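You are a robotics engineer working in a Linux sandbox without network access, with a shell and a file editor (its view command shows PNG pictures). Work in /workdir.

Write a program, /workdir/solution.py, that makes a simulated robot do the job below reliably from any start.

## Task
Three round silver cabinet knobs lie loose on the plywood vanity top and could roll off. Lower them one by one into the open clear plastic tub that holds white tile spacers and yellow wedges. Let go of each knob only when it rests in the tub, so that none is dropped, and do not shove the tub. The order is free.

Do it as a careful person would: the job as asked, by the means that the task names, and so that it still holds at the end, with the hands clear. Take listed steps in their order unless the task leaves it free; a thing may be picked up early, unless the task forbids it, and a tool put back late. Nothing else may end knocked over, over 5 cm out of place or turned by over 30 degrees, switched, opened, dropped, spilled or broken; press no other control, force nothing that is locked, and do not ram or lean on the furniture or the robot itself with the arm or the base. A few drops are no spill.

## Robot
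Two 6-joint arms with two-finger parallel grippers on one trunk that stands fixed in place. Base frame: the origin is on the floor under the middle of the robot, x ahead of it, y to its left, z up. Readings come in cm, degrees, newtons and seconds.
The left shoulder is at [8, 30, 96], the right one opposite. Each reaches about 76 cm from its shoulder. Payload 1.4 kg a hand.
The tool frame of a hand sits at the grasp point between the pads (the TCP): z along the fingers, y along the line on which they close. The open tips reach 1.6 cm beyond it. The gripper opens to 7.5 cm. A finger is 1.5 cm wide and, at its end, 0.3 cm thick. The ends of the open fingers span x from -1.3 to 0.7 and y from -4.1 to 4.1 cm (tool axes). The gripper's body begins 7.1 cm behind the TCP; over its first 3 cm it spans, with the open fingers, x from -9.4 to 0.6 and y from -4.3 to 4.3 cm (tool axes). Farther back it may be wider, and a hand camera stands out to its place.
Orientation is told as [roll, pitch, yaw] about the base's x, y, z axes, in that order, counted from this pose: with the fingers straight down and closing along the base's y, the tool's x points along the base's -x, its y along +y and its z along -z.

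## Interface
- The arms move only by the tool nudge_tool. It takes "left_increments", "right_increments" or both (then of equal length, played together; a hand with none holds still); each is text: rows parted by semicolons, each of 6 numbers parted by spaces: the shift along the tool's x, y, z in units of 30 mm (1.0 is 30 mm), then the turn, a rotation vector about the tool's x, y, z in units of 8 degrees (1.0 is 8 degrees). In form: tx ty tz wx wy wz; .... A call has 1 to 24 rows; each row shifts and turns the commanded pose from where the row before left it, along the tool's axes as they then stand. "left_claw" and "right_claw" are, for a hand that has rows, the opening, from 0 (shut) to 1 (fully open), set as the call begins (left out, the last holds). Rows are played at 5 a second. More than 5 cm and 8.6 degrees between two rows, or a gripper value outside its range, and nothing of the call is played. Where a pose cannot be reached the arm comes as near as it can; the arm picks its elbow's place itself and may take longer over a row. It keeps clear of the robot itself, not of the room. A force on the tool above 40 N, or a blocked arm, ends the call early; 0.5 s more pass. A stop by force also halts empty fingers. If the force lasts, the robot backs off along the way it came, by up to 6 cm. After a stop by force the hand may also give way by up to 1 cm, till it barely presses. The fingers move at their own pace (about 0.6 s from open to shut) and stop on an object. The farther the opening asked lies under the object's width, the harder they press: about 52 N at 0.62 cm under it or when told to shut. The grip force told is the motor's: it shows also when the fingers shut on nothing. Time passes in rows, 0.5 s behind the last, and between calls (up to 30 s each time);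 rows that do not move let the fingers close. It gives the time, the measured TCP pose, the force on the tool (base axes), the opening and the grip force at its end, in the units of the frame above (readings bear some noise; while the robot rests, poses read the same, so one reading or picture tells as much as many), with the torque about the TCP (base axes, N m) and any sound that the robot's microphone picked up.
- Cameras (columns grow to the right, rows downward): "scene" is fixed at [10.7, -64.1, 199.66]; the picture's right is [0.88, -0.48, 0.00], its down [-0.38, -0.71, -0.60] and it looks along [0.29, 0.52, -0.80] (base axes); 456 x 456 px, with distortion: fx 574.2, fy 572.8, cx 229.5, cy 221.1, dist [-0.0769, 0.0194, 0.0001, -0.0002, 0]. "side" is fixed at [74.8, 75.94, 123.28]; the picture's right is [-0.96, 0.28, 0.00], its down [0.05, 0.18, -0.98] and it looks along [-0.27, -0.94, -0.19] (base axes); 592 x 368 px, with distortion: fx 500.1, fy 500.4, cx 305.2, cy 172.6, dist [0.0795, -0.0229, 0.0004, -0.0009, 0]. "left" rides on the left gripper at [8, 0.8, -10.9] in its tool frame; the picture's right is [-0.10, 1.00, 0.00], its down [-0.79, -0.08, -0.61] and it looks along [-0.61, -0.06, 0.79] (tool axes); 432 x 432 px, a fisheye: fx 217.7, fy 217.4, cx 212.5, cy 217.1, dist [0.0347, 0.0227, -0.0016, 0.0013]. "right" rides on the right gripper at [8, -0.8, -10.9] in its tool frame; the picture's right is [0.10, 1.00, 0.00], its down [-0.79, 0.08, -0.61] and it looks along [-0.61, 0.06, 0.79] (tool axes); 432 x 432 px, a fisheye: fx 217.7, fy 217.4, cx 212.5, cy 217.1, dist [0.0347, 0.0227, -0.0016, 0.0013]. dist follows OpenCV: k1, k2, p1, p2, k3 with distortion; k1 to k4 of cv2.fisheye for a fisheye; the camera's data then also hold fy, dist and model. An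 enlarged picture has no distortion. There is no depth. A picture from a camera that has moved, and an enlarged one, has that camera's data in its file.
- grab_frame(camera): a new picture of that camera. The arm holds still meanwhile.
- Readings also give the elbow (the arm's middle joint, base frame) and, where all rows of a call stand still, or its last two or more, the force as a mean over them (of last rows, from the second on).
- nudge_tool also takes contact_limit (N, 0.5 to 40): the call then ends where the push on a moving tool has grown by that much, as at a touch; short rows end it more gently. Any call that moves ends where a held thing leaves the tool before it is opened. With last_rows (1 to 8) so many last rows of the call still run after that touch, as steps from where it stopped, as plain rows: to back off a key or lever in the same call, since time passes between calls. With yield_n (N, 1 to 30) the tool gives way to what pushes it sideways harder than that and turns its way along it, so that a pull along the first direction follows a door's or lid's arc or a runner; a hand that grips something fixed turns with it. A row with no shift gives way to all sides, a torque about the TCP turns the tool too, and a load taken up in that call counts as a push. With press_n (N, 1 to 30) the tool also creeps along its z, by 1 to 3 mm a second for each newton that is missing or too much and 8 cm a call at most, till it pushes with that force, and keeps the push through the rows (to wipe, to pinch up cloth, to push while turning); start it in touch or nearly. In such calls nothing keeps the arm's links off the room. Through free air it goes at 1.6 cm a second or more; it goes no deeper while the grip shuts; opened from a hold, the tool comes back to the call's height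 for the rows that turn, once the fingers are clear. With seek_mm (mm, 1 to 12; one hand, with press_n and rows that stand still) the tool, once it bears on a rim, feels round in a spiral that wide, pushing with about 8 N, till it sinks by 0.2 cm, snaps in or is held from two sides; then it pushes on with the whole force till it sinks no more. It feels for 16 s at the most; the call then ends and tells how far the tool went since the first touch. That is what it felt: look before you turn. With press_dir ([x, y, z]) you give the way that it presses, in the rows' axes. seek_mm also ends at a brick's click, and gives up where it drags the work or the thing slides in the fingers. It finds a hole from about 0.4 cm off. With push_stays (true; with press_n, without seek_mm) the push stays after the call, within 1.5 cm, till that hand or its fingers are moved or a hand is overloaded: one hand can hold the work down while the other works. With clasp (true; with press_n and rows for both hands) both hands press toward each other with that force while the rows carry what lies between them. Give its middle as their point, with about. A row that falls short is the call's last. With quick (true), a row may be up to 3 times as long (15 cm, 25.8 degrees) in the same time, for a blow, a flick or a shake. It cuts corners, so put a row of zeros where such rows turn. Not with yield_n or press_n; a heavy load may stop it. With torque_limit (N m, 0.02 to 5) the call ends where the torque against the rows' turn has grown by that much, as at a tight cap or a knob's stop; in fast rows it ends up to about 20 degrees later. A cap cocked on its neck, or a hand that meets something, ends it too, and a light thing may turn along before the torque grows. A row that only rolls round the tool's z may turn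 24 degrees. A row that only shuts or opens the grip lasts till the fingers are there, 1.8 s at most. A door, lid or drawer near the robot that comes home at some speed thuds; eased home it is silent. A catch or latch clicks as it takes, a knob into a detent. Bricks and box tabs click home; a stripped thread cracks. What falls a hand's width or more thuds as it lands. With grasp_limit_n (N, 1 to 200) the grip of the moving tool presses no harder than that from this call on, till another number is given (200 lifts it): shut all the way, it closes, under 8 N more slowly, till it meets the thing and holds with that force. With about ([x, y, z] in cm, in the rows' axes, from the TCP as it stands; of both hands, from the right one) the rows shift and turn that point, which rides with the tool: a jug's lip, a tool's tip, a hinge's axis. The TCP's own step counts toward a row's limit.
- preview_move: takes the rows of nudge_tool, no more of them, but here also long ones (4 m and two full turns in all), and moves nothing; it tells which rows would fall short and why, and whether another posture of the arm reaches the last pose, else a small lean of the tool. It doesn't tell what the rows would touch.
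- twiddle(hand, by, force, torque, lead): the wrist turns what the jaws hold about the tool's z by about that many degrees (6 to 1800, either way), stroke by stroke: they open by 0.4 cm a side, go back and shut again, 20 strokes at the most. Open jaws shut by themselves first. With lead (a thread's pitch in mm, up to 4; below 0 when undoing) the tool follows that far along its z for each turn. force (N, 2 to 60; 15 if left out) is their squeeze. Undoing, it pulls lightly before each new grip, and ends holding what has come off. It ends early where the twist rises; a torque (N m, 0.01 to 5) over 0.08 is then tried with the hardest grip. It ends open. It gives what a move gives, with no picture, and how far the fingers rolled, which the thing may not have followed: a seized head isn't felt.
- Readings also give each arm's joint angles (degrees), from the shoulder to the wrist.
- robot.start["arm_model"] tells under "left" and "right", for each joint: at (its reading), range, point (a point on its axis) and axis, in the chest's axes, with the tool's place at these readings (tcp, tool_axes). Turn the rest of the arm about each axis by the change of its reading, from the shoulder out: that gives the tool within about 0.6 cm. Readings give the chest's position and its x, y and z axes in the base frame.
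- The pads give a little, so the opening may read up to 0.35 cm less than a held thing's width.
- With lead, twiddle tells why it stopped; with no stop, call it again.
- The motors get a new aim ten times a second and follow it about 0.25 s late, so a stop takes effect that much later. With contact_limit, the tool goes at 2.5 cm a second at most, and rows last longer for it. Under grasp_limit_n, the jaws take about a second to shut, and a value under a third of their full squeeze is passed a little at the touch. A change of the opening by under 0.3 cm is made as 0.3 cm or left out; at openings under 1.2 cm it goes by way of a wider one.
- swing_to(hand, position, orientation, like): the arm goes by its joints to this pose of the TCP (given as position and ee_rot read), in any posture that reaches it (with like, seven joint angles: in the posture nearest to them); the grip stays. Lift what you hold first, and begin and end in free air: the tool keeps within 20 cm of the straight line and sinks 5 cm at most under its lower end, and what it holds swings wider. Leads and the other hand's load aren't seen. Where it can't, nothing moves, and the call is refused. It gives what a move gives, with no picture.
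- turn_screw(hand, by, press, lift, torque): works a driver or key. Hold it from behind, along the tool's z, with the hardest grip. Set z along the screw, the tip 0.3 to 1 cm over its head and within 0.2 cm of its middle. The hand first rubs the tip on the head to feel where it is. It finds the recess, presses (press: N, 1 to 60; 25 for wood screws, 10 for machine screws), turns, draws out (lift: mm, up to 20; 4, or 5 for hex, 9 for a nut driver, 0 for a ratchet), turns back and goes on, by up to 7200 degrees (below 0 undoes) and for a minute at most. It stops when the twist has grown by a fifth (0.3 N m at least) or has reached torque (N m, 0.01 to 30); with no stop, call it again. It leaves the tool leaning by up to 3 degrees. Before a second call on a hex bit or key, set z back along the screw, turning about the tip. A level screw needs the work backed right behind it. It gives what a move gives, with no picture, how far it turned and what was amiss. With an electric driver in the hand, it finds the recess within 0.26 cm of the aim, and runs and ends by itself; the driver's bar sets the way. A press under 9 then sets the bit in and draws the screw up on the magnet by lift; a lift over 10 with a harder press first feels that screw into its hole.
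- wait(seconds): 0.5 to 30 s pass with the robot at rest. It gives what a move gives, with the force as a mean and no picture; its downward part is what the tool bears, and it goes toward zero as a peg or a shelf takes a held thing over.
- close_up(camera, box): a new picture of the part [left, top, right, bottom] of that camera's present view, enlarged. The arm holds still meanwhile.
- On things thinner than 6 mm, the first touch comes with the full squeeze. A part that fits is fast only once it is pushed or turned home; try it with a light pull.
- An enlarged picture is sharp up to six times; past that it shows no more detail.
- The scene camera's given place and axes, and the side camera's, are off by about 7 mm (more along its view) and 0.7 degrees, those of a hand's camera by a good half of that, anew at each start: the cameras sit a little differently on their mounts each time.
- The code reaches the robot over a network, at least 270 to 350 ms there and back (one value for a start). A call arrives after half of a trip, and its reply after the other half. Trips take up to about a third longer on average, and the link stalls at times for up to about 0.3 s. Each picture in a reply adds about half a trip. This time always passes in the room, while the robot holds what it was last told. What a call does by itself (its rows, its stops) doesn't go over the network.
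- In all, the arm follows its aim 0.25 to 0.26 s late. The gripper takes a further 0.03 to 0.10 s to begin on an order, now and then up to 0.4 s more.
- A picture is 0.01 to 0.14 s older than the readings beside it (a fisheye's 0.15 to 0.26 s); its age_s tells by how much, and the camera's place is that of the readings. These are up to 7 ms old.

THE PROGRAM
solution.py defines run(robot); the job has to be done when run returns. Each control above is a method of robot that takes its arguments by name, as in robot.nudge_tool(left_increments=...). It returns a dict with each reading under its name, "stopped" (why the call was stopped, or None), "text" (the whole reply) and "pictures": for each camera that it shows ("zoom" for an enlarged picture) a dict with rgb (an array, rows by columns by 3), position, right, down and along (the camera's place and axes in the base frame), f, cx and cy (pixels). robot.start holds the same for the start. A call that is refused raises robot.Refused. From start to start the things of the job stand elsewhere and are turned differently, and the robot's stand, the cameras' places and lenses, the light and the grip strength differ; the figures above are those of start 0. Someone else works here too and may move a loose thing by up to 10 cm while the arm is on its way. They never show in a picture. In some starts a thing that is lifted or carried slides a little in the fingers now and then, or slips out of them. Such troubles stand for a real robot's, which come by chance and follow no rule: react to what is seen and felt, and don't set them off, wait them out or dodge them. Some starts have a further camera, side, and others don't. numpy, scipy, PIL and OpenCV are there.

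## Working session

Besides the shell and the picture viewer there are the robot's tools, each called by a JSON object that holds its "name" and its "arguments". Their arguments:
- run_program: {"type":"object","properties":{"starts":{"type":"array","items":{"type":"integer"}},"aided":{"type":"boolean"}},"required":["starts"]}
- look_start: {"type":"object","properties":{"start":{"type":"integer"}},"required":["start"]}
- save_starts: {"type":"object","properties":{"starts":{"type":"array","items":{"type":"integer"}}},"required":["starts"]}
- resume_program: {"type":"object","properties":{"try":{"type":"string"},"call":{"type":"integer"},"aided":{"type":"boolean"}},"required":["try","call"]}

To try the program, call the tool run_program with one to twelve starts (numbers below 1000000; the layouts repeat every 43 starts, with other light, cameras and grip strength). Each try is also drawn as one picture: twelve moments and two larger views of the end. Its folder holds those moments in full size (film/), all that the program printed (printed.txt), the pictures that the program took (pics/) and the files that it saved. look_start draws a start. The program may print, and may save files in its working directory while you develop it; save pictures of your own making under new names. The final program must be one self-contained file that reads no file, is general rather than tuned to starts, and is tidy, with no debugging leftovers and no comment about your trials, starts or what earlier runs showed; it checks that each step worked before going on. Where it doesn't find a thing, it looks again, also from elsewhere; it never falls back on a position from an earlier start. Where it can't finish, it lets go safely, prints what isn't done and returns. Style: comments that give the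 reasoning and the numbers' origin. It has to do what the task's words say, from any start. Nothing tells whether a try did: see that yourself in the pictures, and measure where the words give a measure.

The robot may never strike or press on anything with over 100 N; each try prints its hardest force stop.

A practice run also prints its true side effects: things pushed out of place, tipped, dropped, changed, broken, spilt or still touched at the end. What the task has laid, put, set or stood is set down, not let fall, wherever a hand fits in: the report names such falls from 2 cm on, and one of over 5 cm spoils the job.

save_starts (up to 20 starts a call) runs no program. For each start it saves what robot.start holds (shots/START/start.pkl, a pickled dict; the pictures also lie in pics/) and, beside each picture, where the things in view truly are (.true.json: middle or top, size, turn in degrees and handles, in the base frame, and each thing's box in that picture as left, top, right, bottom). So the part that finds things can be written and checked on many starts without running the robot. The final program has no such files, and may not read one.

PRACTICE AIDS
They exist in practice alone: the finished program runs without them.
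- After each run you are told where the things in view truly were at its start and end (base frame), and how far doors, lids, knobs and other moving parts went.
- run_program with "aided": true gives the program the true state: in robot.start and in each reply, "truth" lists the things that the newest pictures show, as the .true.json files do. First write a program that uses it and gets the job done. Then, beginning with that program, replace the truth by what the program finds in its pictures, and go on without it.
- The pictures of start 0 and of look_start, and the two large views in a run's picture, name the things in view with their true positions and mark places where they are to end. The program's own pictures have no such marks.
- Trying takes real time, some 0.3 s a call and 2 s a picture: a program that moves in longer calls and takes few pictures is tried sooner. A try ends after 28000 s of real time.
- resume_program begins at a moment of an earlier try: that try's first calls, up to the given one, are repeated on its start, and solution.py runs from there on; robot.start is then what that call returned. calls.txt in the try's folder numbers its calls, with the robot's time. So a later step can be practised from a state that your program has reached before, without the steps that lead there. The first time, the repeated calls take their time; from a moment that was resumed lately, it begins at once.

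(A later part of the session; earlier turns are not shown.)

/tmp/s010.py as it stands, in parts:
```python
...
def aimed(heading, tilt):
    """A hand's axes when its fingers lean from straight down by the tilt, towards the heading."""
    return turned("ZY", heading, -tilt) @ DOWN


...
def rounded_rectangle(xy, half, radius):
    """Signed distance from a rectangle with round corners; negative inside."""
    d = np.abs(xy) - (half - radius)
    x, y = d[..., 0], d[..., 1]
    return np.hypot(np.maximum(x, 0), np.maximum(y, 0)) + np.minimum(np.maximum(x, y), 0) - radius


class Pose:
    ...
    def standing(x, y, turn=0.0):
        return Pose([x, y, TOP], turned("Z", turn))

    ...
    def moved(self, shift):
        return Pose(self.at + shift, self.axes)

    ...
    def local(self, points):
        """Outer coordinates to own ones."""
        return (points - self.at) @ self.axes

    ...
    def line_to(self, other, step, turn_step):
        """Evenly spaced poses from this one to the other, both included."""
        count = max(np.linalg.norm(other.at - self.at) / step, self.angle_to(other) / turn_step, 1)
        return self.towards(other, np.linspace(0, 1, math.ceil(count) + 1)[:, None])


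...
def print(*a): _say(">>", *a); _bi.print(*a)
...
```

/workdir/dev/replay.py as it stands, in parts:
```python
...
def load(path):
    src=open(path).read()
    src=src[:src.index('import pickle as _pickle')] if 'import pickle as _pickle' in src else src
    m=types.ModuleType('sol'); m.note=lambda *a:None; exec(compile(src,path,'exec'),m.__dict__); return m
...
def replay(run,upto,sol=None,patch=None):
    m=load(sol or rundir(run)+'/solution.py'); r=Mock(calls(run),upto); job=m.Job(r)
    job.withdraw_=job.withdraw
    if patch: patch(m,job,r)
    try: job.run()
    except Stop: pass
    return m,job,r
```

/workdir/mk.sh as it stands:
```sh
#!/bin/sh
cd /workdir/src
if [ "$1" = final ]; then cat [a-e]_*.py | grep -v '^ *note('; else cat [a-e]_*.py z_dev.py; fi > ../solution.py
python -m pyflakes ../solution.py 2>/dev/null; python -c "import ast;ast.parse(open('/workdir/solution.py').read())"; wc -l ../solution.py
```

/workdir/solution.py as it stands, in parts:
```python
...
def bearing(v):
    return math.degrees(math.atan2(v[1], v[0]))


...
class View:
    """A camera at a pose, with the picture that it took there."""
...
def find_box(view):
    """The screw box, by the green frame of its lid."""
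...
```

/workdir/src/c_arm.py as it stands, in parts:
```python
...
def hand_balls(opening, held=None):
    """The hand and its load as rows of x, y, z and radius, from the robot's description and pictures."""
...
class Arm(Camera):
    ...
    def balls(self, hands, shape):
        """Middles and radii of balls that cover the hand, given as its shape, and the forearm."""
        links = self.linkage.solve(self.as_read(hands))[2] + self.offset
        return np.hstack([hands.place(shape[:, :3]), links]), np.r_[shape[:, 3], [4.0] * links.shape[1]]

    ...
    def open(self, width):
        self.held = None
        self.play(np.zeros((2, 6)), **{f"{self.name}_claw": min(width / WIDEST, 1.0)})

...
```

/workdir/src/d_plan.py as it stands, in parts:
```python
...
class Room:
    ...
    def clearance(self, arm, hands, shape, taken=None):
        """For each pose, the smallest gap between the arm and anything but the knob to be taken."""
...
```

```bash
cd /workdir; ./mk.sh; cat dev/pl.sh; ls runs/021_start9; cat runs/021_start9/printed.txt; grep -n "" runs/021_start9/notes.txt | sed -n 1,400p | grep -v "lower" | cut -c1-220 | sed -n 1,140p
```

```text
1557 ../solution.py
#!/bin/sh
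# compact log: truth only when it changes; no candidates unless asked
python - "$@" <<'P'
import sys,re,glob
d=sorted(glob.glob('/workdir/runs/*'+sys.argv[1]))[-1]; skip=sys.argv[2].split(',') if len(sys.argv)>2 else ['candidate','option']
last=set(); n=''
for l in open(d+'/notes.txt'):
    l=l.rstrip()
    m=re.match(r'#(\d+) (scene|left|right|None)(.*)',l)
    if m:
        n=m.group(1); items=re.findall(r"\('(...)', \[(.*?)\], (.*?)\)",m.group(3)); new=[i for i in items if i not in last]
        last|=set(items)
        if new: print('  TRUE',' '.join('%s[%s]%s'%i for i in new))
        continue
    if 'TEXT' in l and ' None ["' in l and 'out of reach' not in l and 'sound' not in l and l.count('"')<=2 and "joints allow" in l and l.rstrip().endswith(']"]'): continue
    w=l.split()
    if w and w[0] in skip: continue
    print(n,re.sub(r' +',' ',l)[:210])
P
calls.txt
film
film.png
log.pkl
notes.txt
pics
printed.txt
solution.py
3 of 3 knobs were set down in the tub.
1:#1 left [('cab', [59.9, 15.5, 90.8], 0), ('cle', [63.0, -2.4, 93.5], -2.0), ('cab', [49.8, -15.5, 90.8], 0), ('cab', [41.1, 3.1, 90.8], 0)]
2:    mount left True [ 0.21 -0.13 -0.14]
3:#5 right [('cab', [59.9, 15.5, 90.8], 0), ('cle', [63.0, -2.4, 93.5], -2.0), ('cab', [49.8, -15.5, 90.8], 0), ('cab', [41.1, 3.1, 90.8], 0)]
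4:    mount right True [-0.19  0.12  0.2 ]
5:#9 scene [('cab', [59.9, 15.5, 90.8], 0), ('cle', [63.0, -2.4, 93.5], -2.0), ('cab', [49.8, -15.5, 90.8], 0), ('cab', [41.1, 3.1, 90.8], 0)]
6:#10 scene [('cab', [59.9, 15.5, 90.8], 0), ('cle', [63.0, -2.4, 93.5], -2.0), ('cab', [49.8, -15.5, 90.8], 0), ('cab', [41.1, 3.1, 90.8], 0)]
7:    box <[ 49.75 -28.    89.6 ] yaw95 ax[0. 0.]> 0.86
8:#11 scene [('cab', [59.9, 15.5, 90.8], 0), ('cle', [63.0, -2.4, 93.5], -2.0), ('cab', [49.8, -15.5, 90.8], 0), ('cab', [41.1, 3.1, 90.8], 0)]
9:    tub scene <[64.18 -4.26 89.6 ] yaw-1 ax[ 0. -0.]> 0.57
10:#12 scene [('cab', [59.9, 15.5, 90.8], 0), ('cle', [63.0, -2.4, 93.5], -2.0), ('cab', [49.8, -15.5, 90.8], 0), ('cab', [41.1, 3.1, 90.8], 0)]
11:    candidate scene <[60.9  14.25 89.6 ] yaw-0 ax[ 0. -0.]> 0.54
12:#13 scene [('cab', [59.9, 15.5, 90.8], 0), ('cle', [63.0, -2.4, 93.5], -2.0), ('cab', [49.8, -15.5, 90.8], 0), ('cab', [41.1, 3.1, 90.8], 0)]
13:    candidate scene <[ 50.63 -17.66  89.6 ] yaw-0 ax[ 0. -0.]> 0.60
14:#14 scene [('cab', [59.9, 15.5, 90.8], 0), ('cle', [63.0, -2.4, 93.5], -2.0), ('cab', [49.8, -15.5, 90.8], 0), ('cab', [41.1, 3.1, 90.8], 0)]
15:    candidate scene <[41.63  1.59 89.6 ] yaw-0 ax[ 0. -0.]> 0.62
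16:    ways <[60.9  14.25 89.6 ] yaw-0 ax[ 0. -0.]> [('left', None, 0.35), ('right', None, -inf), ('left', 3, 1.39), ('right', 0, -inf)]
17:    ways <[ 50.63 -17.66  89.6 ] yaw-0 ax[ 0. -0.]> [('left', None, 0.22), ('right', None, 0.35), ('left', 0, -inf), ('right', 1, -0.44)]
18:    ways <[41.63  1.59 89.6 ] yaw-0 ax[ 0. -0.]> [('left', None, 0.35), ('right', None, 1.62)]
19:    task <[60.9  14.25 89.6 ] yaw-0 ax[ 0. -0.]> left 3 [ 0.   -1.6   2.98] 0 68.33
20:    task <[ 50.63 -17.66  89.6 ] yaw-0 ax[ 0. -0.]> right None [2.25 3.2  3.22] 0 67.07
21:    task <[41.63  1.59 89.6 ] yaw-0 ax[ 0. -0.]> right None [ 3.75 -0.8   3.2 ] 0 66.73
22:    pick left <[60.8  14.36 89.6 ] h-45 t35.0> 2.50
23:    via left <[61.16 14.28 95.6 ] h-41 t40.4>
24:#18 left [('cab', [59.9, 15.5, 90.8], 0), ('cle', [63.0, -2.4, 93.5], -2.0), ('cab', [49.8, -15.5, 90.8], 0), ('cab', [41.1, 3.1, 90.8], 0)]
25:    sight left <[59.47 15.57 89.7 ] yaw-0 ax[1.2 0.1]> 0.56 <[61.16 14.54 95.98] h-40 t40.5>
26:    learnt [ 1.32 -1.32 -0.07] [-0.6  -0.65  0.45]
27:#19 left [('cab', [59.9, 15.5, 90.8], 0), ('cle', [63.0, -2.4, 93.5], -2.0), ('cab', [49.8, -15.5, 90.8], 0), ('cab', [41.1, 3.1, 90.8], 0)]
28:    sight left <[61.05 14.07 89.45] yaw-0 ax[0.2 0.5]> 0.57 <[62.47 13.21 95.91] h-39 t41.2>
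29:    pick left <[60.96 14.22 89.6 ] h-45 t35.0> 2.50
30:#22 left [('cab', [59.9, 15.5, 90.8], 0), ('cle', [63.0, -2.4, 93.5], -2.0), ('cab', [49.8, -15.5, 90.8], 0), ('cab', [41.1, 3.1, 90.8], 0)]
31:    sight left <[61.27 14.3  89.55] yaw0 ax[-0.6  1. ]> 0.60 <[61.1  14.17 92.68] h-42 t37.3>
32:#24 left [('cab', [59.9, 15.5, 90.8], 0), ('cle', [63.0, -2.4, 93.5], -2.0), ('cab', [49.8, -15.5, 90.8], 0), ('cab', [41.1, 3.1, 90.8], 0)]
33:    sight left <[61.21 14.36 89.62] yaw-0 ax[-0.1  0.3]> 0.58 <[61.32 14.52 91.53] h-43 t36.4>
34:#28 left [('cab', [59.9, 15.5, 90.8], 0), ('cle', [63.0, -2.4, 93.5], -2.0), ('cab', [49.8, -15.5, 90.8], 0), ('cab', [41.1, 3.1, 90.8], 0)]
35:    sight left <[61.27 14.3  89.56] yaw0 ax[-0.1  0.4]> 0.50 <[61.08 14.52 89.72] h-45 t35.1>
36:    rim [-0.38 -0.02 -0.03] [-0.09  0.12  0.16] [-0.02  0.11 -0.66]
37:#36 left [('cab', [58.3, 13.8, 90.8], 0), ('cle', [63.0, -2.4, 93.5], -2.0), ('cab', [49.8, -15.5, 90.8], 0), ('cab', [41.1, 3.1, 90.8], 0)]
38:    sight left <[59.52 12.29 89.67] yaw0 ax[0.1 0. ]> 0.54 <[58.57 12.09 89.89] h-43 t35.1>
39:#40 left [('cab', [58.1, 13.7, 90.9], 0), ('cle', [63.0, -2.4, 93.5], -2.0), ('cab', [49.8, -15.5, 90.8], 0), ('cab', [41.1, 3.1, 90.8], 0)]
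40:    sight left <[59.45 12.52 89.57] yaw0 ax[-0.2 -0.1]> 0.48 <[59.46 12.48 90.83] h-43 t36.2>
41:#44 left [('cab', [58.1, 13.7, 90.9], 0), ('cle', [63.0, -2.4, 93.5], -2.0), ('cab', [49.8, -15.5, 90.8], 0), ('cab', [41.1, 3.1, 90.8], 0)]
42:    sight left <[59.47 12.46 89.57] yaw0 ax[0.3 0.1]> 0.44 <[59.39 12.62 89.71] h-45 t35.1>
43:    rim [-0.29 -0.04 -0.11] [0.01 0.05 0.15] [-0.13  0.21 -0.65]
44:#52 left [('cab', [56.6, 12.2, 90.9], 0), ('cle', [63.0, -2.4, 93.5], -2.0), ('cab', [49.8, -15.5, 90.8], 0), ('cab', [41.1, 3.1, 90.8], 0)]
45:    sight left <[57.83 10.66 89.63] yaw0 ax[0.2 0. ]> 0.51 <[56.97 10.39 89.85] h-42 t35.8>
46:#56 left [('cab', [56.5, 12.1, 90.9], 0), ('cle', [63.0, -2.4, 93.5], -2.0), ('cab', [49.8, -15.5, 90.8], 0), ('cab', [41.1, 3.1, 90.8], 0)]
47:    sight left <[57.82 10.92 89.59] yaw0 ax[-0.4 -0.2]> 0.53 <[57.8  10.71 91.05] h-43 t36.5>
48:#59 left [('cab', [56.5, 12.1, 90.9], 0), ('cle', [63.0, -2.4, 93.5], -2.0), ('cab', [49.8, -15.5, 90.8], 0), ('cab', [41.1, 3.1, 90.8], 0)]
49:    sight left <[57.87 10.84 89.56] yaw0 ax[0.2 0.2]> 0.45 <[57.68 11.05 89.72] h-45 t34.9>
50:    rim [-0.37 -0.02 -0.04] [-0.08  0.11  0.16] [-0.16  0.15 -0.68]
51:#67 left [('cab', [55.0, 10.6, 90.8], 0), ('cle', [63.0, -2.4, 93.5], -2.0), ('cab', [49.8, -15.5, 90.8], 0), ('cab', [41.1, 3.1, 90.8], 0)]
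52:    sight left <[56.22  9.09 89.66] yaw0 ax[0.1 0.1]> 0.48 <[55.36  8.8  89.89] h-42 t35.8>
53:    via left <[17.98 50.79 96.1 ] h60 t5.0>
54:#74 scene [('cab', [54.7, 10.3, 90.9], 0), ('cle', [63.0, -2.4, 93.5], -2.0), ('cab', [49.8, -15.5, 90.8], 0), ('cab', [41.1, 3.1, 90.8], 0)]
55:#75 scene [('cab', [54.7, 10.3, 90.9], 0), ('cle', [63.0, -2.4, 93.5], -2.0), ('cab', [49.8, -15.5, 90.8], 0), ('cab', [41.1, 3.1, 90.8], 0)]
56:    box <[ 49.75 -28.25  89.6 ] yaw95 ax[0. 0.]> 0.87
57:#76 scene [('cab', [54.7, 10.3, 90.9], 0), ('cle', [63.0, -2.4, 93.5], -2.0), ('cab', [49.8, -15.5, 90.8], 0), ('cab', [41.1, 3.1, 90.8], 0)]
58:    tub scene <[64.18 -4.26 89.6 ] yaw-1 ax[ 0. -0.]> 0.57
59:    stayed 75.62 0.00
60:#77 scene [('cab', [54.7, 10.3, 90.9], 0), ('cle', [63.0, -2.4, 93.5], -2.0), ('cab', [49.8, -15.5, 90.8], 0), ('cab', [41.1, 3.1, 90.8], 0)]
61:    candidate scene <[ 50.63 -17.66  89.6 ] yaw0 ax[0. 0.]> 0.60
62:#78 scene [('cab', [54.7, 10.3, 90.9], 0), ('cle', [63.0, -2.4, 93.5], -2.0), ('cab', [49.8, -15.5, 90.8], 0), ('cab', [41.1, 3.1, 90.8], 0)]
63:    candidate scene <[55.56  8.94 89.6 ] yaw-0 ax[ 0. -0.]> 0.57
64:#79 scene [('cab', [54.7, 10.3, 90.9], 0), ('cle', [63.0, -2.4, 93.5], -2.0), ('cab', [49.8, -15.5, 90.8], 0), ('cab', [41.1, 3.1, 90.8], 0)]
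65:    candidate scene <[41.63  1.59 89.6 ] yaw-0 ax[ 0. -0.]> 0.62
66:    ways <[ 50.63 -17.66  89.6 ] yaw0 ax[0. 0.]> [('left', None, 1.07), ('right', None, 0.42)]
67:    ways <[55.56  8.94 89.6 ] yaw-0 ax[ 0. -0.]> [('left', None, 1.13), ('right', None, 1.82)]
68:    ways <[41.63  1.59 89.6 ] yaw-0 ax[ 0. -0.]> [('left', None, 1.14), ('right', None, 1.83)]
69:    task <[ 50.63 -17.66  89.6 ] yaw0 ax[0. 0.]> right None [2.25 3.2  3.22] 0 67.07
70:    task <[55.56  8.94 89.6 ] yaw-0 ax[ 0. -0.]> right None [ 2.25 -3.2   3.24] 0 64.42
71:    task <[41.63  1.59 89.6 ] yaw-0 ax[ 0. -0.]> right None [ 0.   -0.    2.93] 0 63.64
72:    pick right <[ 50.63 -17.66  89.6 ] h-67 t45.0> 0.97
73:    via right <[ 35.63 -21.74  98.11] h-59 t45.0>
74:    via right <[ 51.05 -17.45  95.6 ] h-59 t45.0>
75:#83 right [('cab', [54.7, 10.3, 90.9], 0), ('cle', [63.0, -2.4, 93.5], -2.0), ('cab', [49.8, -15.5, 90.8], 0), ('cab', [41.1, 3.1, 90.8], 0)]
76:    sight right <[ 50.45 -15.91  89.83] yaw0 ax[0.6 0.4]> 0.57 <[ 50.92 -17.17  96.22] h-57 t44.8>
77:    learnt [ 1.45 -3.11 -0.24] [-0.4   0.13  0.41]
78:#84 right [('cab', [54.7, 10.3, 90.9], 0), ('cle', [63.0, -2.4, 93.5], -2.0), ('cab', [49.8, -15.5, 90.8], 0), ('cab', [41.1, 3.1, 90.8], 0)]
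79:    sight right <[ 50.75 -17.89  89.45] yaw0 ax[-0.1  0.7]> 0.57 <[ 51.05 -18.97  95.99] h-57 t44.7>
80:    pick right <[ 50.75 -17.86  89.6 ] h-60 t47.5> 0.78
81:#87 right [('cab', [54.7, 10.3, 90.9], 0), ('cle', [63.0, -2.4, 93.5], -2.0), ('cab', [49.8, -15.5, 90.8], 0), ('cab', [41.1, 3.1, 90.8], 0)]
82:    sight right <[ 50.66 -17.59  89.65] yaw0 ax[0.  0.4]> 0.46 <[ 50.92 -17.87  92.94] h-56 t47.3>
83:#89 right [('cab', [54.7, 10.3, 90.9], 0), ('cle', [63.0, -2.4, 93.5], -2.0), ('cab', [49.8, -15.5, 90.8], 0), ('cab', [41.1, 3.1, 90.8], 0)]
84:    sight right <[ 50.59 -17.47  89.59] yaw0 ax[0.2 0.2]> 0.42 <[ 50.72 -17.55  90.96] h-58 t46.9>
85:#92 right [('cab', [54.7, 10.3, 90.9], 0), ('cle', [63.0, -2.4, 93.5], -2.0), ('cab', [49.8, -15.5, 90.8], 0), ('cab', [41.1, 3.1, 90.8], 0)]
86:    sight right <[ 50.59 -17.57  89.55] yaw0 ax[-0.1 -0. ]> 0.38 <[ 50.61 -17.48  89.71] h-60 t46.9>
87:    rim [-0.22 -0.06 -0.12] [0.01 0.12 0.16] [ 0.14  0.06 -0.33]
88:    shut 3.04
89:    shut 2.98
90:#97 right [('cab', [54.7, 10.3, 90.9], 0), ('cle', [63.0, -2.4, 93.5], -2.0), ('cab', [50.1, -15.3, 92.2], 2), ('cab', [41.1, 3.1, 90.8], 0)]
91:    held [-0.27 -0.02 -0.01] 0.28 0.32 2.98
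92:    ways <[55.56  8.94 89.6 ] yaw-0 ax[ 0. -0.]> [('left', None, 1.13), ('right', None, 1.56)]
93:    ways <[41.63  1.59 89.6 ] yaw-0 ax[ 0. -0.]> [('left', None, 1.14), ('right', None, 1.61)]
94:    drop [2.25 4.   3.24] <[66.46 -0.34 93.2 ] h24 t55.0> <[ 66.35  -0.39 100.75] h24 t61.6> 0.33
95:    via right <[ 54.57  -5.87 105.75] h24 t61.6>
96:    via right <[ 59.05  -3.65 100.75] h24 t61.6>
97:#101 right [('cab', [54.7, 10.3, 90.9], 0), ('cle', [63.0, -2.4, 93.5], -2.0), ('cab', [57.6, -1.3, 100.7], 12), ('cab', [41.1, 3.1, 90.8], 0)]
98:    held [-0.28  0.    0.02] 0.51 0.37 2.98
99:#102 right [('cab', [54.7, 10.3, 90.9], 0), ('cle', [63.0, -2.4, 93.5], -2.0), ('cab', [57.6, -1.3, 100.7], 12), ('cab', [41.1, 3.1, 90.8], 0)]
100:    tub sight <[65.42 -5.   91.12] yaw0 ax[-2.7  2.5]> 0.48 <[64.18 -4.26 89.6 ] yaw-1 ax[ 0. -0.]> <[ 59.02  -3.59 100.92] h24 t61.4> 1.50
101:    learnt [ 0.58 -2.73 -1.32] [-1.89  2.23  3.2 ]
102:    ways <[55.56  8.94 89.6 ] yaw-0 ax[ 0. -0.]> [('left', None, 1.14), ('right', None, 1.45)]
103:    ways <[41.63  1.59 89.6 ] yaw-0 ax[ 0. -0.]> [('left', None, 1.14), ('right', None, 1.5)]
104:    drop [2.25 4.   3.24] <[66.33 -0.32 93.2 ] h34 t55.0> <[ 66.22  -0.36 100.75] h33 t61.6> 0.42
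105:    via right <[ 66.22  -0.36 100.75] h33 t61.6>
106:#104 right [('cab', [54.7, 10.3, 90.9], 0), ('cle', [63.0, -2.4, 93.5], -2.0), ('cab', [65.2, 1.6, 102.1], 13), ('cab', [41.1, 3.1, 90.8], 0)]
107:#105 right [('cab', [54.7, 10.3, 90.9], 0), ('cle', [63.0, -2.4, 93.5], -2.0), ('cab', [65.2, 1.6, 102.1], 13), ('cab', [41.1, 3.1, 90.8], 0)]
108:    tub sight <[64.21 -4.61 89.65] yaw0 ax[-1.3  0.9]> 0.66 <[64.18 -4.26 89.6 ] yaw0 ax[0. 0.]> <[ 65.93  -0.29 101.25] h33 t61.8> 0.86
109:    learnt [ 0.77 -2.53 -1.35] [-2.46  2.73  4.27]
110:    drop [2.25 4.   3.24] <[66.31 -0.32 93.17] h34 t53.5> <[ 66.21  -0.37 100.72] h33 t60.1> 0.44
111:#108 right [('cab', [54.7, 10.3, 90.9], 0), ('cle', [63.0, -2.4, 93.5], -2.0), ('cab', [65.3, 1.3, 99.3], 10), ('cab', [41.1, 3.1, 90.8], 0)]
112:    tub sight <[64.37 -4.24 89.49] yaw2 ax[ 0.1 -0.6]> 0.51 <[64.18 -4.26 89.6 ] yaw0 ax[0. 0.]> <[66.26 -0.37 98.34] h34 t57.9> 0.00
113:    learnt [ 0.56 -2.48 -1.27] [-2.25  2.91  3.9 ]
114:#110 right [('cab', [54.7, 10.3, 90.9], 0), ('cle', [63.0, -2.4, 93.5], -2.0), ('cab', [65.6, 1.3, 97.2], 8), ('cab', [41.1, 3.1, 90.8], 0)]
115:    tub sight <[64.04 -4.22 89.6 ] yaw1 ax[-0.2  0.4]> 0.39 <[64.18 -4.26 89.6 ] yaw2 ax[0. 0.]> <[66.29 -0.38 96.34] h34 t56.0> 0.00
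116:    learnt [ 0.72 -2.56 -1.25] [-2.44  2.86  4.21]
117:#111 right [('cab', [54.7, 10.3, 90.9], 0), ('cle', [63.0, -2.4, 93.5], -2.0), ('cab', [65.6, 1.3, 97.2], 8), ('cab', [41.1, 3.1, 90.8], 0)]
118:    held [-0.25 -0.   -0.03] 0.59 0.37 2.98
132:#127 right [('cab', [54.7, 10.3, 90.9], 0), ('cle', [63.0, -2.4, 93.5], -2.0), ('cab', [65.9, 0.9, 93.6], 22), ('cab', [41.1, 3.1, 90.8], 0)]
133:    stowed <[66.76 -0.32 92.79] yaw94 ax[-5.1 -3.6]> <[66.52 -0.4  93.13] h20 t69.6> 0.18
134:#128 scene [('cab', [54.7, 10.3, 90.9], 0), ('cle', [63.0, -2.4, 93.5], -2.0), ('cab', [65.9, 0.9, 93.6], 22), ('cab', [41.1, 3.1, 90.8], 0)]
135:    look 0
136:    via right <[ 46.6  -10.14 102.01] h33 t59.3>
137:    via right <[ 17.98 -50.77  96.1 ] h-60 t5.0>
138:#134 scene [('cab', [54.7, 10.3, 90.9], 0), ('cle', [63.0, -2.4, 93.5], -2.0), ('cab', [65.9, 0.9, 93.6], 22), ('cab', [41.1, 3.1, 90.8], 0)]
139:#135 scene [('cab', [54.7, 10.3, 90.9], 0), ('cle', [63.0, -2.4, 93.5], -2.0), ('cab', [65.9, 0.9, 93.6], 22), ('cab', [41.1, 3.1, 90.8], 0)]
140:    box <[ 54.75 -27.    89.6 ] yaw50 ax[0. 0.]> 0.80
141:#136 scene [('cab', [54.7, 10.3, 90.9], 0), ('cle', [63.0, -2.4, 93.5], -2.0), ('cab', [65.9, 0.9, 93.6], 22), ('cab', [41.1, 3.1, 90.8], 0)]
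142:    tub scene <[64.23 -4.3  89.6 ] yaw-2 ax[ 0. -0.]> 0.49
143:    stayed 68.94 0.00
144:#137 scene [('cab', [54.7, 10.3, 90.9], 0), ('cle', [63.0, -2.4, 93.5], -2.0), ('cab', [65.9, 0.9, 93.6], 22), ('cab', [41.1, 3.1, 90.8], 0)]
145:    candidate scene <[55.56  8.94 89.6 ] yaw0 ax[0. 0.]> 0.57
146:#138 scene [('cab', [54.7, 10.3, 90.9], 0), ('cle', [63.0, -2.4, 93.5], -2.0), ('cab', [65.9, 0.9, 93.6], 22), ('cab', [41.1, 3.1, 90.8], 0)]
147:    candidate scene <[41.64  1.59 89.6 ] yaw-0 ax[ 0. -0.]> 0.62
148:    ways <[55.56  8.94 89.6 ] yaw0 ax[0. 0.]> [('left', None, 0.78), ('right', None, 1.33)]
149:    ways <[41.64  1.59 89.6 ] yaw-0 ax[ 0. -0.]> [('left', None, 0.78), ('right', None, 1.38)]
150:    task <[55.56  8.94 89.6 ] yaw0 ax[0. 0.]> right None [ 3.75 -0.    3.03] 0 67.10
151:    task <[41.64  1.59 89.6 ] yaw-0 ax[ 0. -0.]> right None [ 0.   -1.6   2.98] 0 63.03
152:    pick right <[55.53  8.92 89.6 ] h38 t42.5> 2.01
153:    via right <[51.86  6.04 95.98] h38 t48.1>
```

```bash
cd /workdir; sed -n 78,86p runs/021_start9/calls.txt | cut -c1-300; ls runs/021_start9/film; cat dev/replay.py; cat dev/dist.py; python - <<'P'
import pickle
L=pickle.load(open('/workdir/runs/021_start9/log.pkl','rb'))
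n=0
for e in L:
    if e[0] in('note','start'): continue
    n+=1
    if 78<=n<=84:
        r=e[2]
        print(n,e[0],r.get('clock'),r.get('right_position'),r.get('right_ee_rot'),r.get('right_force'),r.get('right_elbow'),r.get('stopped'))
        if 'truth' in r: print([ (t['name'],t['centre'],t.get('yaw'),t.get('size')) for t in r['truth'] if 'box' in t['name']])
        print([l for l in r['text'].split('\n') if 'sound' in l])
P
```

```text
78 104.1 s close_up
79 104.9 s close_up
80 109.2 s nudge_tool
81 112.7 s nudge_tool
82 114.8 s nudge_tool
83 115.1 s close_up
84 116.2 s close_up
85 118.3 s nudge_tool
86 119.4 s nudge_tool
00_0s.png
01_23s.png
02_48s.png
03_63s.png
04_87s.png
05_109s.png
06_140s.png
07_175s.png
08_212s.png
09_251s.png
10_303s.png
11_354s.png
"""replay(run, upto, sol=None): run a solution against the logged replies; returns (module, job, frames) when call upto+1 is asked or hook fires"""
import pickle, glob, types, sys, os, numpy as np
np.set_printoptions(precision=2, suppress=True, linewidth=200)
class Stop(BaseException): pass
def load(path):
    src=open(path).read()
    src=src[:src.index('import pickle as _pickle')] if 'import pickle as _pickle' in src else src
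    m=types.ModuleType('sol'); m.note=lambda *a:None; exec(compile(src,path,'exec'),m.__dict__); return m
def rundir(run): return sorted(glob.glob('/workdir/runs/*'+run))[-1]
def calls(run): return [e for e in pickle.load(open(rundir(run)+'/log.pkl','rb')) if e[0]!='note']
class Mock:
    class Refused(Exception): pass
    def __init__(s,L,upto): s.L,s.n,s.upto,s.start=L,0,upto,L[0][2]
    def __getattr__(s,name):
        def call(**kw):
            if s.n>=s.upto or s.n+1>=len(s.L): raise Stop
            s.n+=1; assert s.L[s.n][0]==name,(s.n,name,s.L[s.n][0]); return s.L[s.n][2]
        return call
def replay(run,upto,sol=None,patch=None):
    m=load(sol or rundir(run)+'/solution.py'); r=Mock(calls(run),upto); job=m.Job(r)
    job.withdraw_=job.withdraw
    if patch: patch(m,job,r)
    try: job.run()
    except Stop: pass
    return m,job,r
from replay import *
import re
from scipy.optimize import linear_sum_assignment as lsa
for run in sys.argv[1:]:
    L=calls(run); first={}; last={}
    for e in L:
        T=e[2].get('truth') or []
        for n in ('levelling wedge','clear plastic tub','screw box','orange rag'):
            ts=[t for t in T if t['name']==n]
            if ts and len(ts)>=len(first.get(n,[])):
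                if len(ts)>len(first.get(n,[])): first[n]=ts
                last[n]=ts
    out=[]
    for n in first:
        a=np.array([t['centre'] for t in first[n]]); b=np.array([t['centre'] for t in last[n]]); D=np.linalg.norm(a[:,None]-b,axis=-1); i,j=lsa(D)
        out.append(n.split()[-1]+' '+' '.join('%.1f/%d/%d'%(D[p,q],(last[n][q].get('yaw',0)-first[n][p].get('yaw',0)+180)%360-180,last[n][q].get('tilt',0)) for p,q in zip(i,j)))
    print(run,' | '.join(out))
78 close_up None None None None None None
[]
[]
79 close_up None None None None None None
[]
[]
80 nudge_tool 109.2 [18.22, -51.24, 97.76] [-0.2, -5.0, -59.8] [-0.1, -1.1, 0.5] [6.8, -31.39, 122.39] None
[]
[]
81 nudge_tool 112.7 [33.6, -19.95, 99.66] [11.1, -43.3, -74.7] [-3.0, -6.3, -2.8] [8.81, -27.79, 122.39] None
[('screw box', [48.5, -24.7, 98.0], -88.0, [9.8, 7.8, 16.8])]
[]
82 nudge_tool 114.8 [49.11, -15.42, 97.82] [12.8, -43.3, -75.9] [-7.6, -4.8, -1.6] [21.5, -21.21, 117.08] None
[('screw box', [53.5, -23.7, 98.0], -132.0, [9.8, 7.8, 16.8])]
[]
83 close_up None None None None None None
[('screw box', [53.5, -23.7, 98.0], -132.0, [9.8, 7.8, 16.8])]
[]
84 close_up None None None None None None
[('screw box', [53.5, -23.7, 98.0], -132.0, [9.8, 7.8, 16.8])]
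[]
```

```bash
cd /workdir/dev; cat > a1.py <<'P'
from replay import *
m,job,r=replay('021_start9',80)
arm=job.arms[1]; room=job.room
print(arm.offset,arm.doubt)
P=m.Pose
via=P([35.63,-21.74,98.11],m.aimed(-59,45)); goal=P([51.05,-17.45,95.6],m.aimed(-59,45))
leg=via.line_to(goal,1.0,4); shape=m.hand_balls(4.6)
print('planned',room.clearance(arm,leg,shape))
# true
import copy
t=copy.copy(room); t.box=P.standing(48.5,-24.7,-88); t.loose=[]
true=leg.moved(-arm.offset)
arm.offset=np.zeros(3)
print('true   ',t.clearance(arm,true,shape))
pts,rad=arm.balls(true,shape)
off=m.rounded_rectangle(t.box.local(pts)[...,:2],m.BOX_HALF,0.5); h=pts[...,2]-m.TOP
g=np.where(h<m.BOX_HEIGHT,off,np.hypot(np.maximum(off,0),h-m.BOX_HEIGHT))-rad
for k in range(len(g)): i=g[k].argmin(); print(k,g[k,i].round(2),i,len(shape),pts[k,i],rad[i])
P
python a1.py; python - <<'P'
import json,glob
for f in sorted(glob.glob('/workdir/shots/9/*/*scene*.true.json')+glob.glob('/workdir/shots/9/*scene*.true.json')):
    for t in json.load(open(f)) if isinstance(json.load(open(f)),list) else json.load(open(f)).values():
        if 'wedge' not in str(t): print(t)
P
```

```text
[ 1.32 -1.32 -0.  ] 2.5
planned [5.75 5.11 4.55 4.11 3.84 3.77 3.9  4.06 4.17 3.82 3.27 2.48 1.75 1.25 1.16 1.27 1.4  1.56]
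true    [5.38 4.49 3.64 2.84 2.14 1.64 1.51 1.7  1.92 2.13 2.35 1.62 0.87 0.51 0.   0.   0.   0.  ]
0 5.38 34 109 [ 38.79 -19.68 107.98] -0.0
1 4.49 34 109 [ 39.69 -19.43 107.84] -0.0
2 3.64 34 109 [ 40.6  -19.18 107.69] -0.0
3 2.84 34 109 [ 41.51 -18.92 107.54] -0.0
4 2.14 34 109 [ 42.42 -18.67 107.39] -0.0
5 1.64 34 109 [ 43.32 -18.42 107.25] -0.0
6 1.51 34 109 [ 44.23 -18.17 107.1 ] -0.0
7 1.7 34 109 [ 45.14 -17.91 106.95] -0.0
8 1.92 26 109 [ 44.21 -17.74  97.72] 0.0
9 2.13 26 109 [ 45.11 -17.49  97.57] 0.0
10 2.35 26 109 [ 46.02 -17.23  97.43] 0.0
11 1.62 65 109 [ 42.47 -19.66  97.28] 0.0
12 0.87 65 109 [ 43.38 -19.41  97.13] 0.0
13 0.51 65 109 [ 44.28 -19.16  96.98] 0.0
14 -0.21 73 109 [ 44.26 -20.49 105.92] -0.0
15 -0.62 73 109 [ 45.16 -20.24 105.77] -0.0
16 -0.4 73 109 [ 46.07 -19.99 105.62] -0.0
17 -0.18 73 109 [ 46.98 -19.73 105.47] -0.0
0.0
[{'name': 'cabinet knob', 'centre': [59.9, 15.5, 90.8], 'size': [3.2, 3.2, 2.5], 'yaw': 156.0, 'tilt': 0, 'foot_top_z': [89.6, 92.1], 'box': [117, 253, 132, 269]}, {'name': 'clear plastic tub', 'centre': [63.0, -2.4, 93.5], 'size': [13.5, 15.0, 7.8], 'yaw': -2.0, 'tilt': 0, 'foot_top_z': [89.6, 97.4], 'box': [114, 158, 198, 232]}, {'name': 'cabinet knob', 'centre': [49.8, -15.5, 90.8], 'size': [3.2, 3.2, 2.5], 'yaw': -10.0, 'tilt': 0, 'foot_top_z': [89.6, 92.1], 'box': [228, 184, 241, 197]}, {'name': 'cabinet knob', 'centre': [41.1, 3.1, 90.8], 'size': [3.2, 3.2, 2.5], 'yaw': -2.0, 'tilt': 0, 'foot_top_z': [89.6, 92.1], 'box': [222, 246, 236, 261]}, {'name': 'construction screw', 'centre': [45.9, -24.5, 90.4], 'size': [7.4, 0.7, 0.8], 'yaw': -88.0, 'tilt': 0, 'foot_top_z': [90.0, 90.8]}, {'name': 'construction screw', 'centre': [45.9, -24.5, 91.2], 'size': [7.4, 0.7, 0.8], 'yaw': 92.0, 'tilt': 0, 'foot_top_z': [90.8, 91.6]},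 {'name': 'construction screw', 'centre': [45.9, -24.5, 92.0], 'size': [7.4, 0.7, 0.8], 'yaw': -88.0, 'tilt': 0, 'foot_top_z': [91.6, 92.4]}, {'name': 'construction screw', 'centre': [45.9, -24.5, 92.8], 'size': [7.4, 0.7, 0.8], 'yaw': 91.0, 'tilt': 0, 'foot_top_z': [92.4, 93.2]}, {'name': 'construction screw', 'centre': [47.0, -25.1, 90.4], 'size': [7.4, 0.7, 0.8], 'yaw': 92.0, 'tilt': 0, 'foot_top_z': [90.0, 90.8]}, {'name': 'construction screw', 'centre': [45.9, -24.5, 93.6], 'size': [7.4, 0.7, 0.8], 'yaw': -88.0, 'tilt': 0, 'foot_top_z': [93.2, 94.0]}, {'name': 'construction screw', 'centre': [47.0, -25.1, 91.2], 'size': [7.4, 0.7, 0.8], 'yaw': -88.0, 'tilt': 0, 'foot_top_z': [90.8, 91.6]}, {'name': 'construction screw', 'centre': [47.0, -25.1, 92.0], 'size': [7.4, 0.7, 0.8], 'yaw': 92.0, 'tilt': 0, 'foot_top_z': [91.6, 92.4]}, {'name': 'construction screw', 'centre': [47.0, -25.1, 92.8], 'size': [7.4, 0.7, 0.8], 'yaw': -88.0, 'tilt': 0, 'foot_top_z': [92.4, 93.2]}, {'name': 'construction screw', 'centre': [47.0, -25.1, 93.6], 'size': [7.4, 0.7, 0.8], 'yaw': 91.0, 'tilt': 0, 'foot_top_z': [93.2, 94.0]}, {'name': 'construction screw', 'centre': [48.0, -24.4, 90.4], 'size': [7.4, 0.7, 0.8], 'yaw': -89.0, 'tilt': 0, 'foot_top_z': [90.0, 90.8]}, {'name': 'construction screw', 'centre': [48.0, -24.4, 91.2], 'size': [7.4, 0.7, 0.8], 'yaw': 92.0, 'tilt': 0, 'foot_top_z': [90.8, 91.6]}]
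```

View /workdir/runs/021_start9/film/05_109s.png

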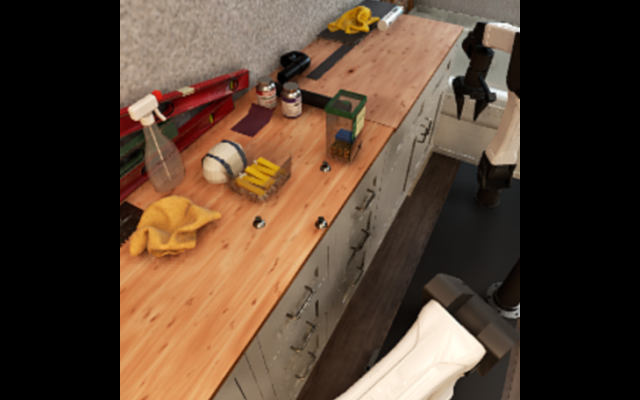

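```bash
cd /workdir/dev; cat > a2.py <<'P'
from replay import *
import json
m=load('/workdir/solution.py')
for d in sorted(glob.glob('/workdir/runs/0*')):
    try: L=pickle.load(open(d+'/log.pkl','rb'))
    except Exception: continue
    if int(d.split('/')[-1][:3])<10: continue
    C=[e for e in L if e[0]!='note']
    tb=[t for e in C for t in (e[2].get('truth') or []) if t['name']=='screw box']
    z=[e for e in C if e[0]=='close_up' and e[1]['camera']=='scene']
    if not tb or len(z)<5: continue
    tb=tb[0]
    v=m.View(z[0][2]['pictures']['zoom']); box,q=m.find_box(v)
    tk=[t['centre'][:2] for t in (z[0][2].get('truth') or []) if 'knob' in t['name']]
    cand=[e[2][1][0][:2] for e in L if e[0]=='note' and e[1]=='candidate' and e[2][0]=='scene' and e[2][2]>0.3][:3]
    if not cand or not tk: continue
    errs=[]
    for c in cand:
        k=np.array(tk)[np.linalg.norm(np.array(tk)-c,axis=1).argmin()]; errs.append((np.linalg.norm(k-tb['centre'][:2]),c-k))
    errs.sort(key=lambda e:e[0])
    be=box.at[:2]-tb['centre'][:2]
    print(d.split('/')[-1],'cam',np.array(v.pose.at).round(0),'box',tb['centre'],tb['size'],'err',be,'q%.2f'%q,'yaw',(m.bearing(box.axes[:,0])-tb['yaw']+90)%180-90,'| nearest knob d%.0f'%errs[0][0],errs[0][1],'diff',be-errs[0][1])
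P
python a2.py
```

```text
010_start1 cam [ 47.  49. 178.] box [48.5, -19.7, 98.0] [9.8, 7.8, 16.8] err [-0.75  0.45] q0.70 yaw 3.0 | nearest knob d16 [-0.82  0.77] diff [ 0.07 -0.32]
010_start2 cam [-16.  64. 187.] box [48.5, -19.7, 98.0] [9.8, 7.8, 16.8] err [-0.5  0.7] q0.88 yaw 3.0 | nearest knob d10 [-0.71  0.76] diff [ 0.21 -0.06]
010_start4 cam [ 58.  44. 178.] box [43.5, -19.7, 98.0] [9.8, 7.8, 16.8] err [ 0.25 -1.05] q0.69 yaw 3.0 | nearest knob d11 [ 0.39 -0.29] diff [-0.14 -0.76]
015_start13 cam [ 82.  47. 171.] box [53.5, -24.7, 98.0] [9.8, 7.8, 16.8] err [0.  0.2] q0.82 yaw 3.0 | nearest knob d9 [0.43 1.07] diff [-0.43 -0.87]
015_start19 cam [ 17.  42. 173.] box [53.5, -19.7, 98.0] [9.8, 7.8, 16.8] err [ 1.   -2.05] q0.88 yaw 3.0 | nearest knob d21 [ 0.68 -1.38] diff [ 0.32 -0.67]
015_start2 cam [-16.  64. 187.] box [48.5, -19.7, 98.0] [9.8, 7.8, 16.8] err [-0.5  0.7] q0.88 yaw 3.0 | nearest knob d10 [-0.7   0.75] diff [ 0.2  -0.05]
015_start6 cam [ 79. -55. 163.] box [53.5, -19.7, 98.0] [9.8, 7.8, 16.8] err [-0.75  0.95] q0.56 yaw 3.0 | nearest knob d12 [-0.36  0.68] diff [-0.39  0.27]
018_start0 cam [ 11. -64. 200.] box [53.5, -19.7, 98.0] [9.8, 7.8, 16.8] err [ 0.5  -1.55] q0.89 yaw -2.0 | nearest knob d11 [ 0.35 -1.83] diff [0.15 0.28]
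018_start16 cam [ 29. -52. 174.] box [53.5, -24.7, 98.0] [9.8, 7.8, 16.8] err [0.  1.2] q0.86 yaw -2.0 | nearest knob d12 [-0.23  1.48] diff [ 0.23 -0.28]
018_start3 cam [ -4.  80. 211.] box [48.5, -14.7, 98.0] [9.8, 7.8, 16.8] err [ 0.75 -0.55] q0.89 yaw 3.0 | nearest knob d16 [ 0.37 -0.  ] diff [ 0.38 -0.55]
018_start5 cam [ 42. -49. 176.] box [48.5, -14.7, 98.0] [9.8, 7.8, 16.8] err [1.   0.95] q0.62 yaw 3.0 | nearest knob d34 [1.09 1.72] diff [-0.09 -0.77]
020_start0 cam [ 11. -64. 200.] box [53.5, -19.7, 98.0] [9.8, 7.8, 16.8] err [ 0.5  -1.55] q0.89 yaw -2.0 | nearest knob d11 [ 0.35 -1.83] diff [0.15 0.28]
020_start14 cam [ 15.  53. 168.] box [48.5, -24.7, 98.0] [9.8, 7.8, 16.8] err [ 0.75 -1.8 ] q0.85 yaw 3.0 | nearest knob d26 [ 0.22 -0.79] diff [ 0.53 -1.01]
020_start16 cam [ 29. -52. 174.] box [53.5, -24.7, 98.0] [9.8, 7.8, 16.8] err [0.  1.2] q0.86 yaw -2.0 | nearest knob d12 [-0.23  1.48] diff [ 0.23 -0.28]
020_start7 cam [ 85. -55. 161.] box [53.5, -14.7, 98.0] [9.8, 7.8, 16.8] err [-0.5  1.2] q0.80 yaw 3.0 | nearest knob d12 [-0.13  1.12] diff [-0.37  0.08]
021_start0 cam [ 11. -64. 200.] box [53.5, -19.7, 98.0] [9.8, 7.8, 16.8] err [ 0.5  -1.55] q0.89 yaw -2.0 | nearest knob d11 [ 0.35 -1.83] diff [0.15 0.28]
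021_start14 cam [ 15.  53. 168.] box [48.5, -24.7, 98.0] [9.8, 7.8, 16.8] err [ 0.75 -1.8 ] q0.85 yaw 3.0 | nearest knob d26 [ 0.22 -0.79] diff [ 0.53 -1.01]
021_start16 cam [ 29. -52. 174.] box [53.5, -24.7, 98.0] [9.8, 7.8, 16.8] err [0.  1.2] q0.86 yaw -2.0 | nearest knob d12 [-0.23  1.48] diff [ 0.23 -0.28]
021_start19 cam [ 17.  42. 173.] box [53.5, -19.7, 98.0] [9.8, 7.8, 16.8] err [ 1.   -2.05] q0.88 yaw 3.0 | nearest knob d21 [ 0.68 -1.39] diff [ 0.32 -0.66]
021_start6 cam [ 79. -55. 163.] box [53.5, -19.7, 98.0] [9.8, 7.8, 16.8] err [-0.75  0.95] q0.56 yaw 3.0 | nearest knob d12 [-0.36  0.68] diff [-0.39  0.27]
021_start9 cam [ 12.  56. 164.] box [48.5, -24.7, 98.0] [9.8, 7.8, 16.8] err [ 1.25 -3.3 ] q0.86 yaw 3.0 | nearest knob d9 [ 0.83 -2.16] diff [ 0.42 -1.14]
```

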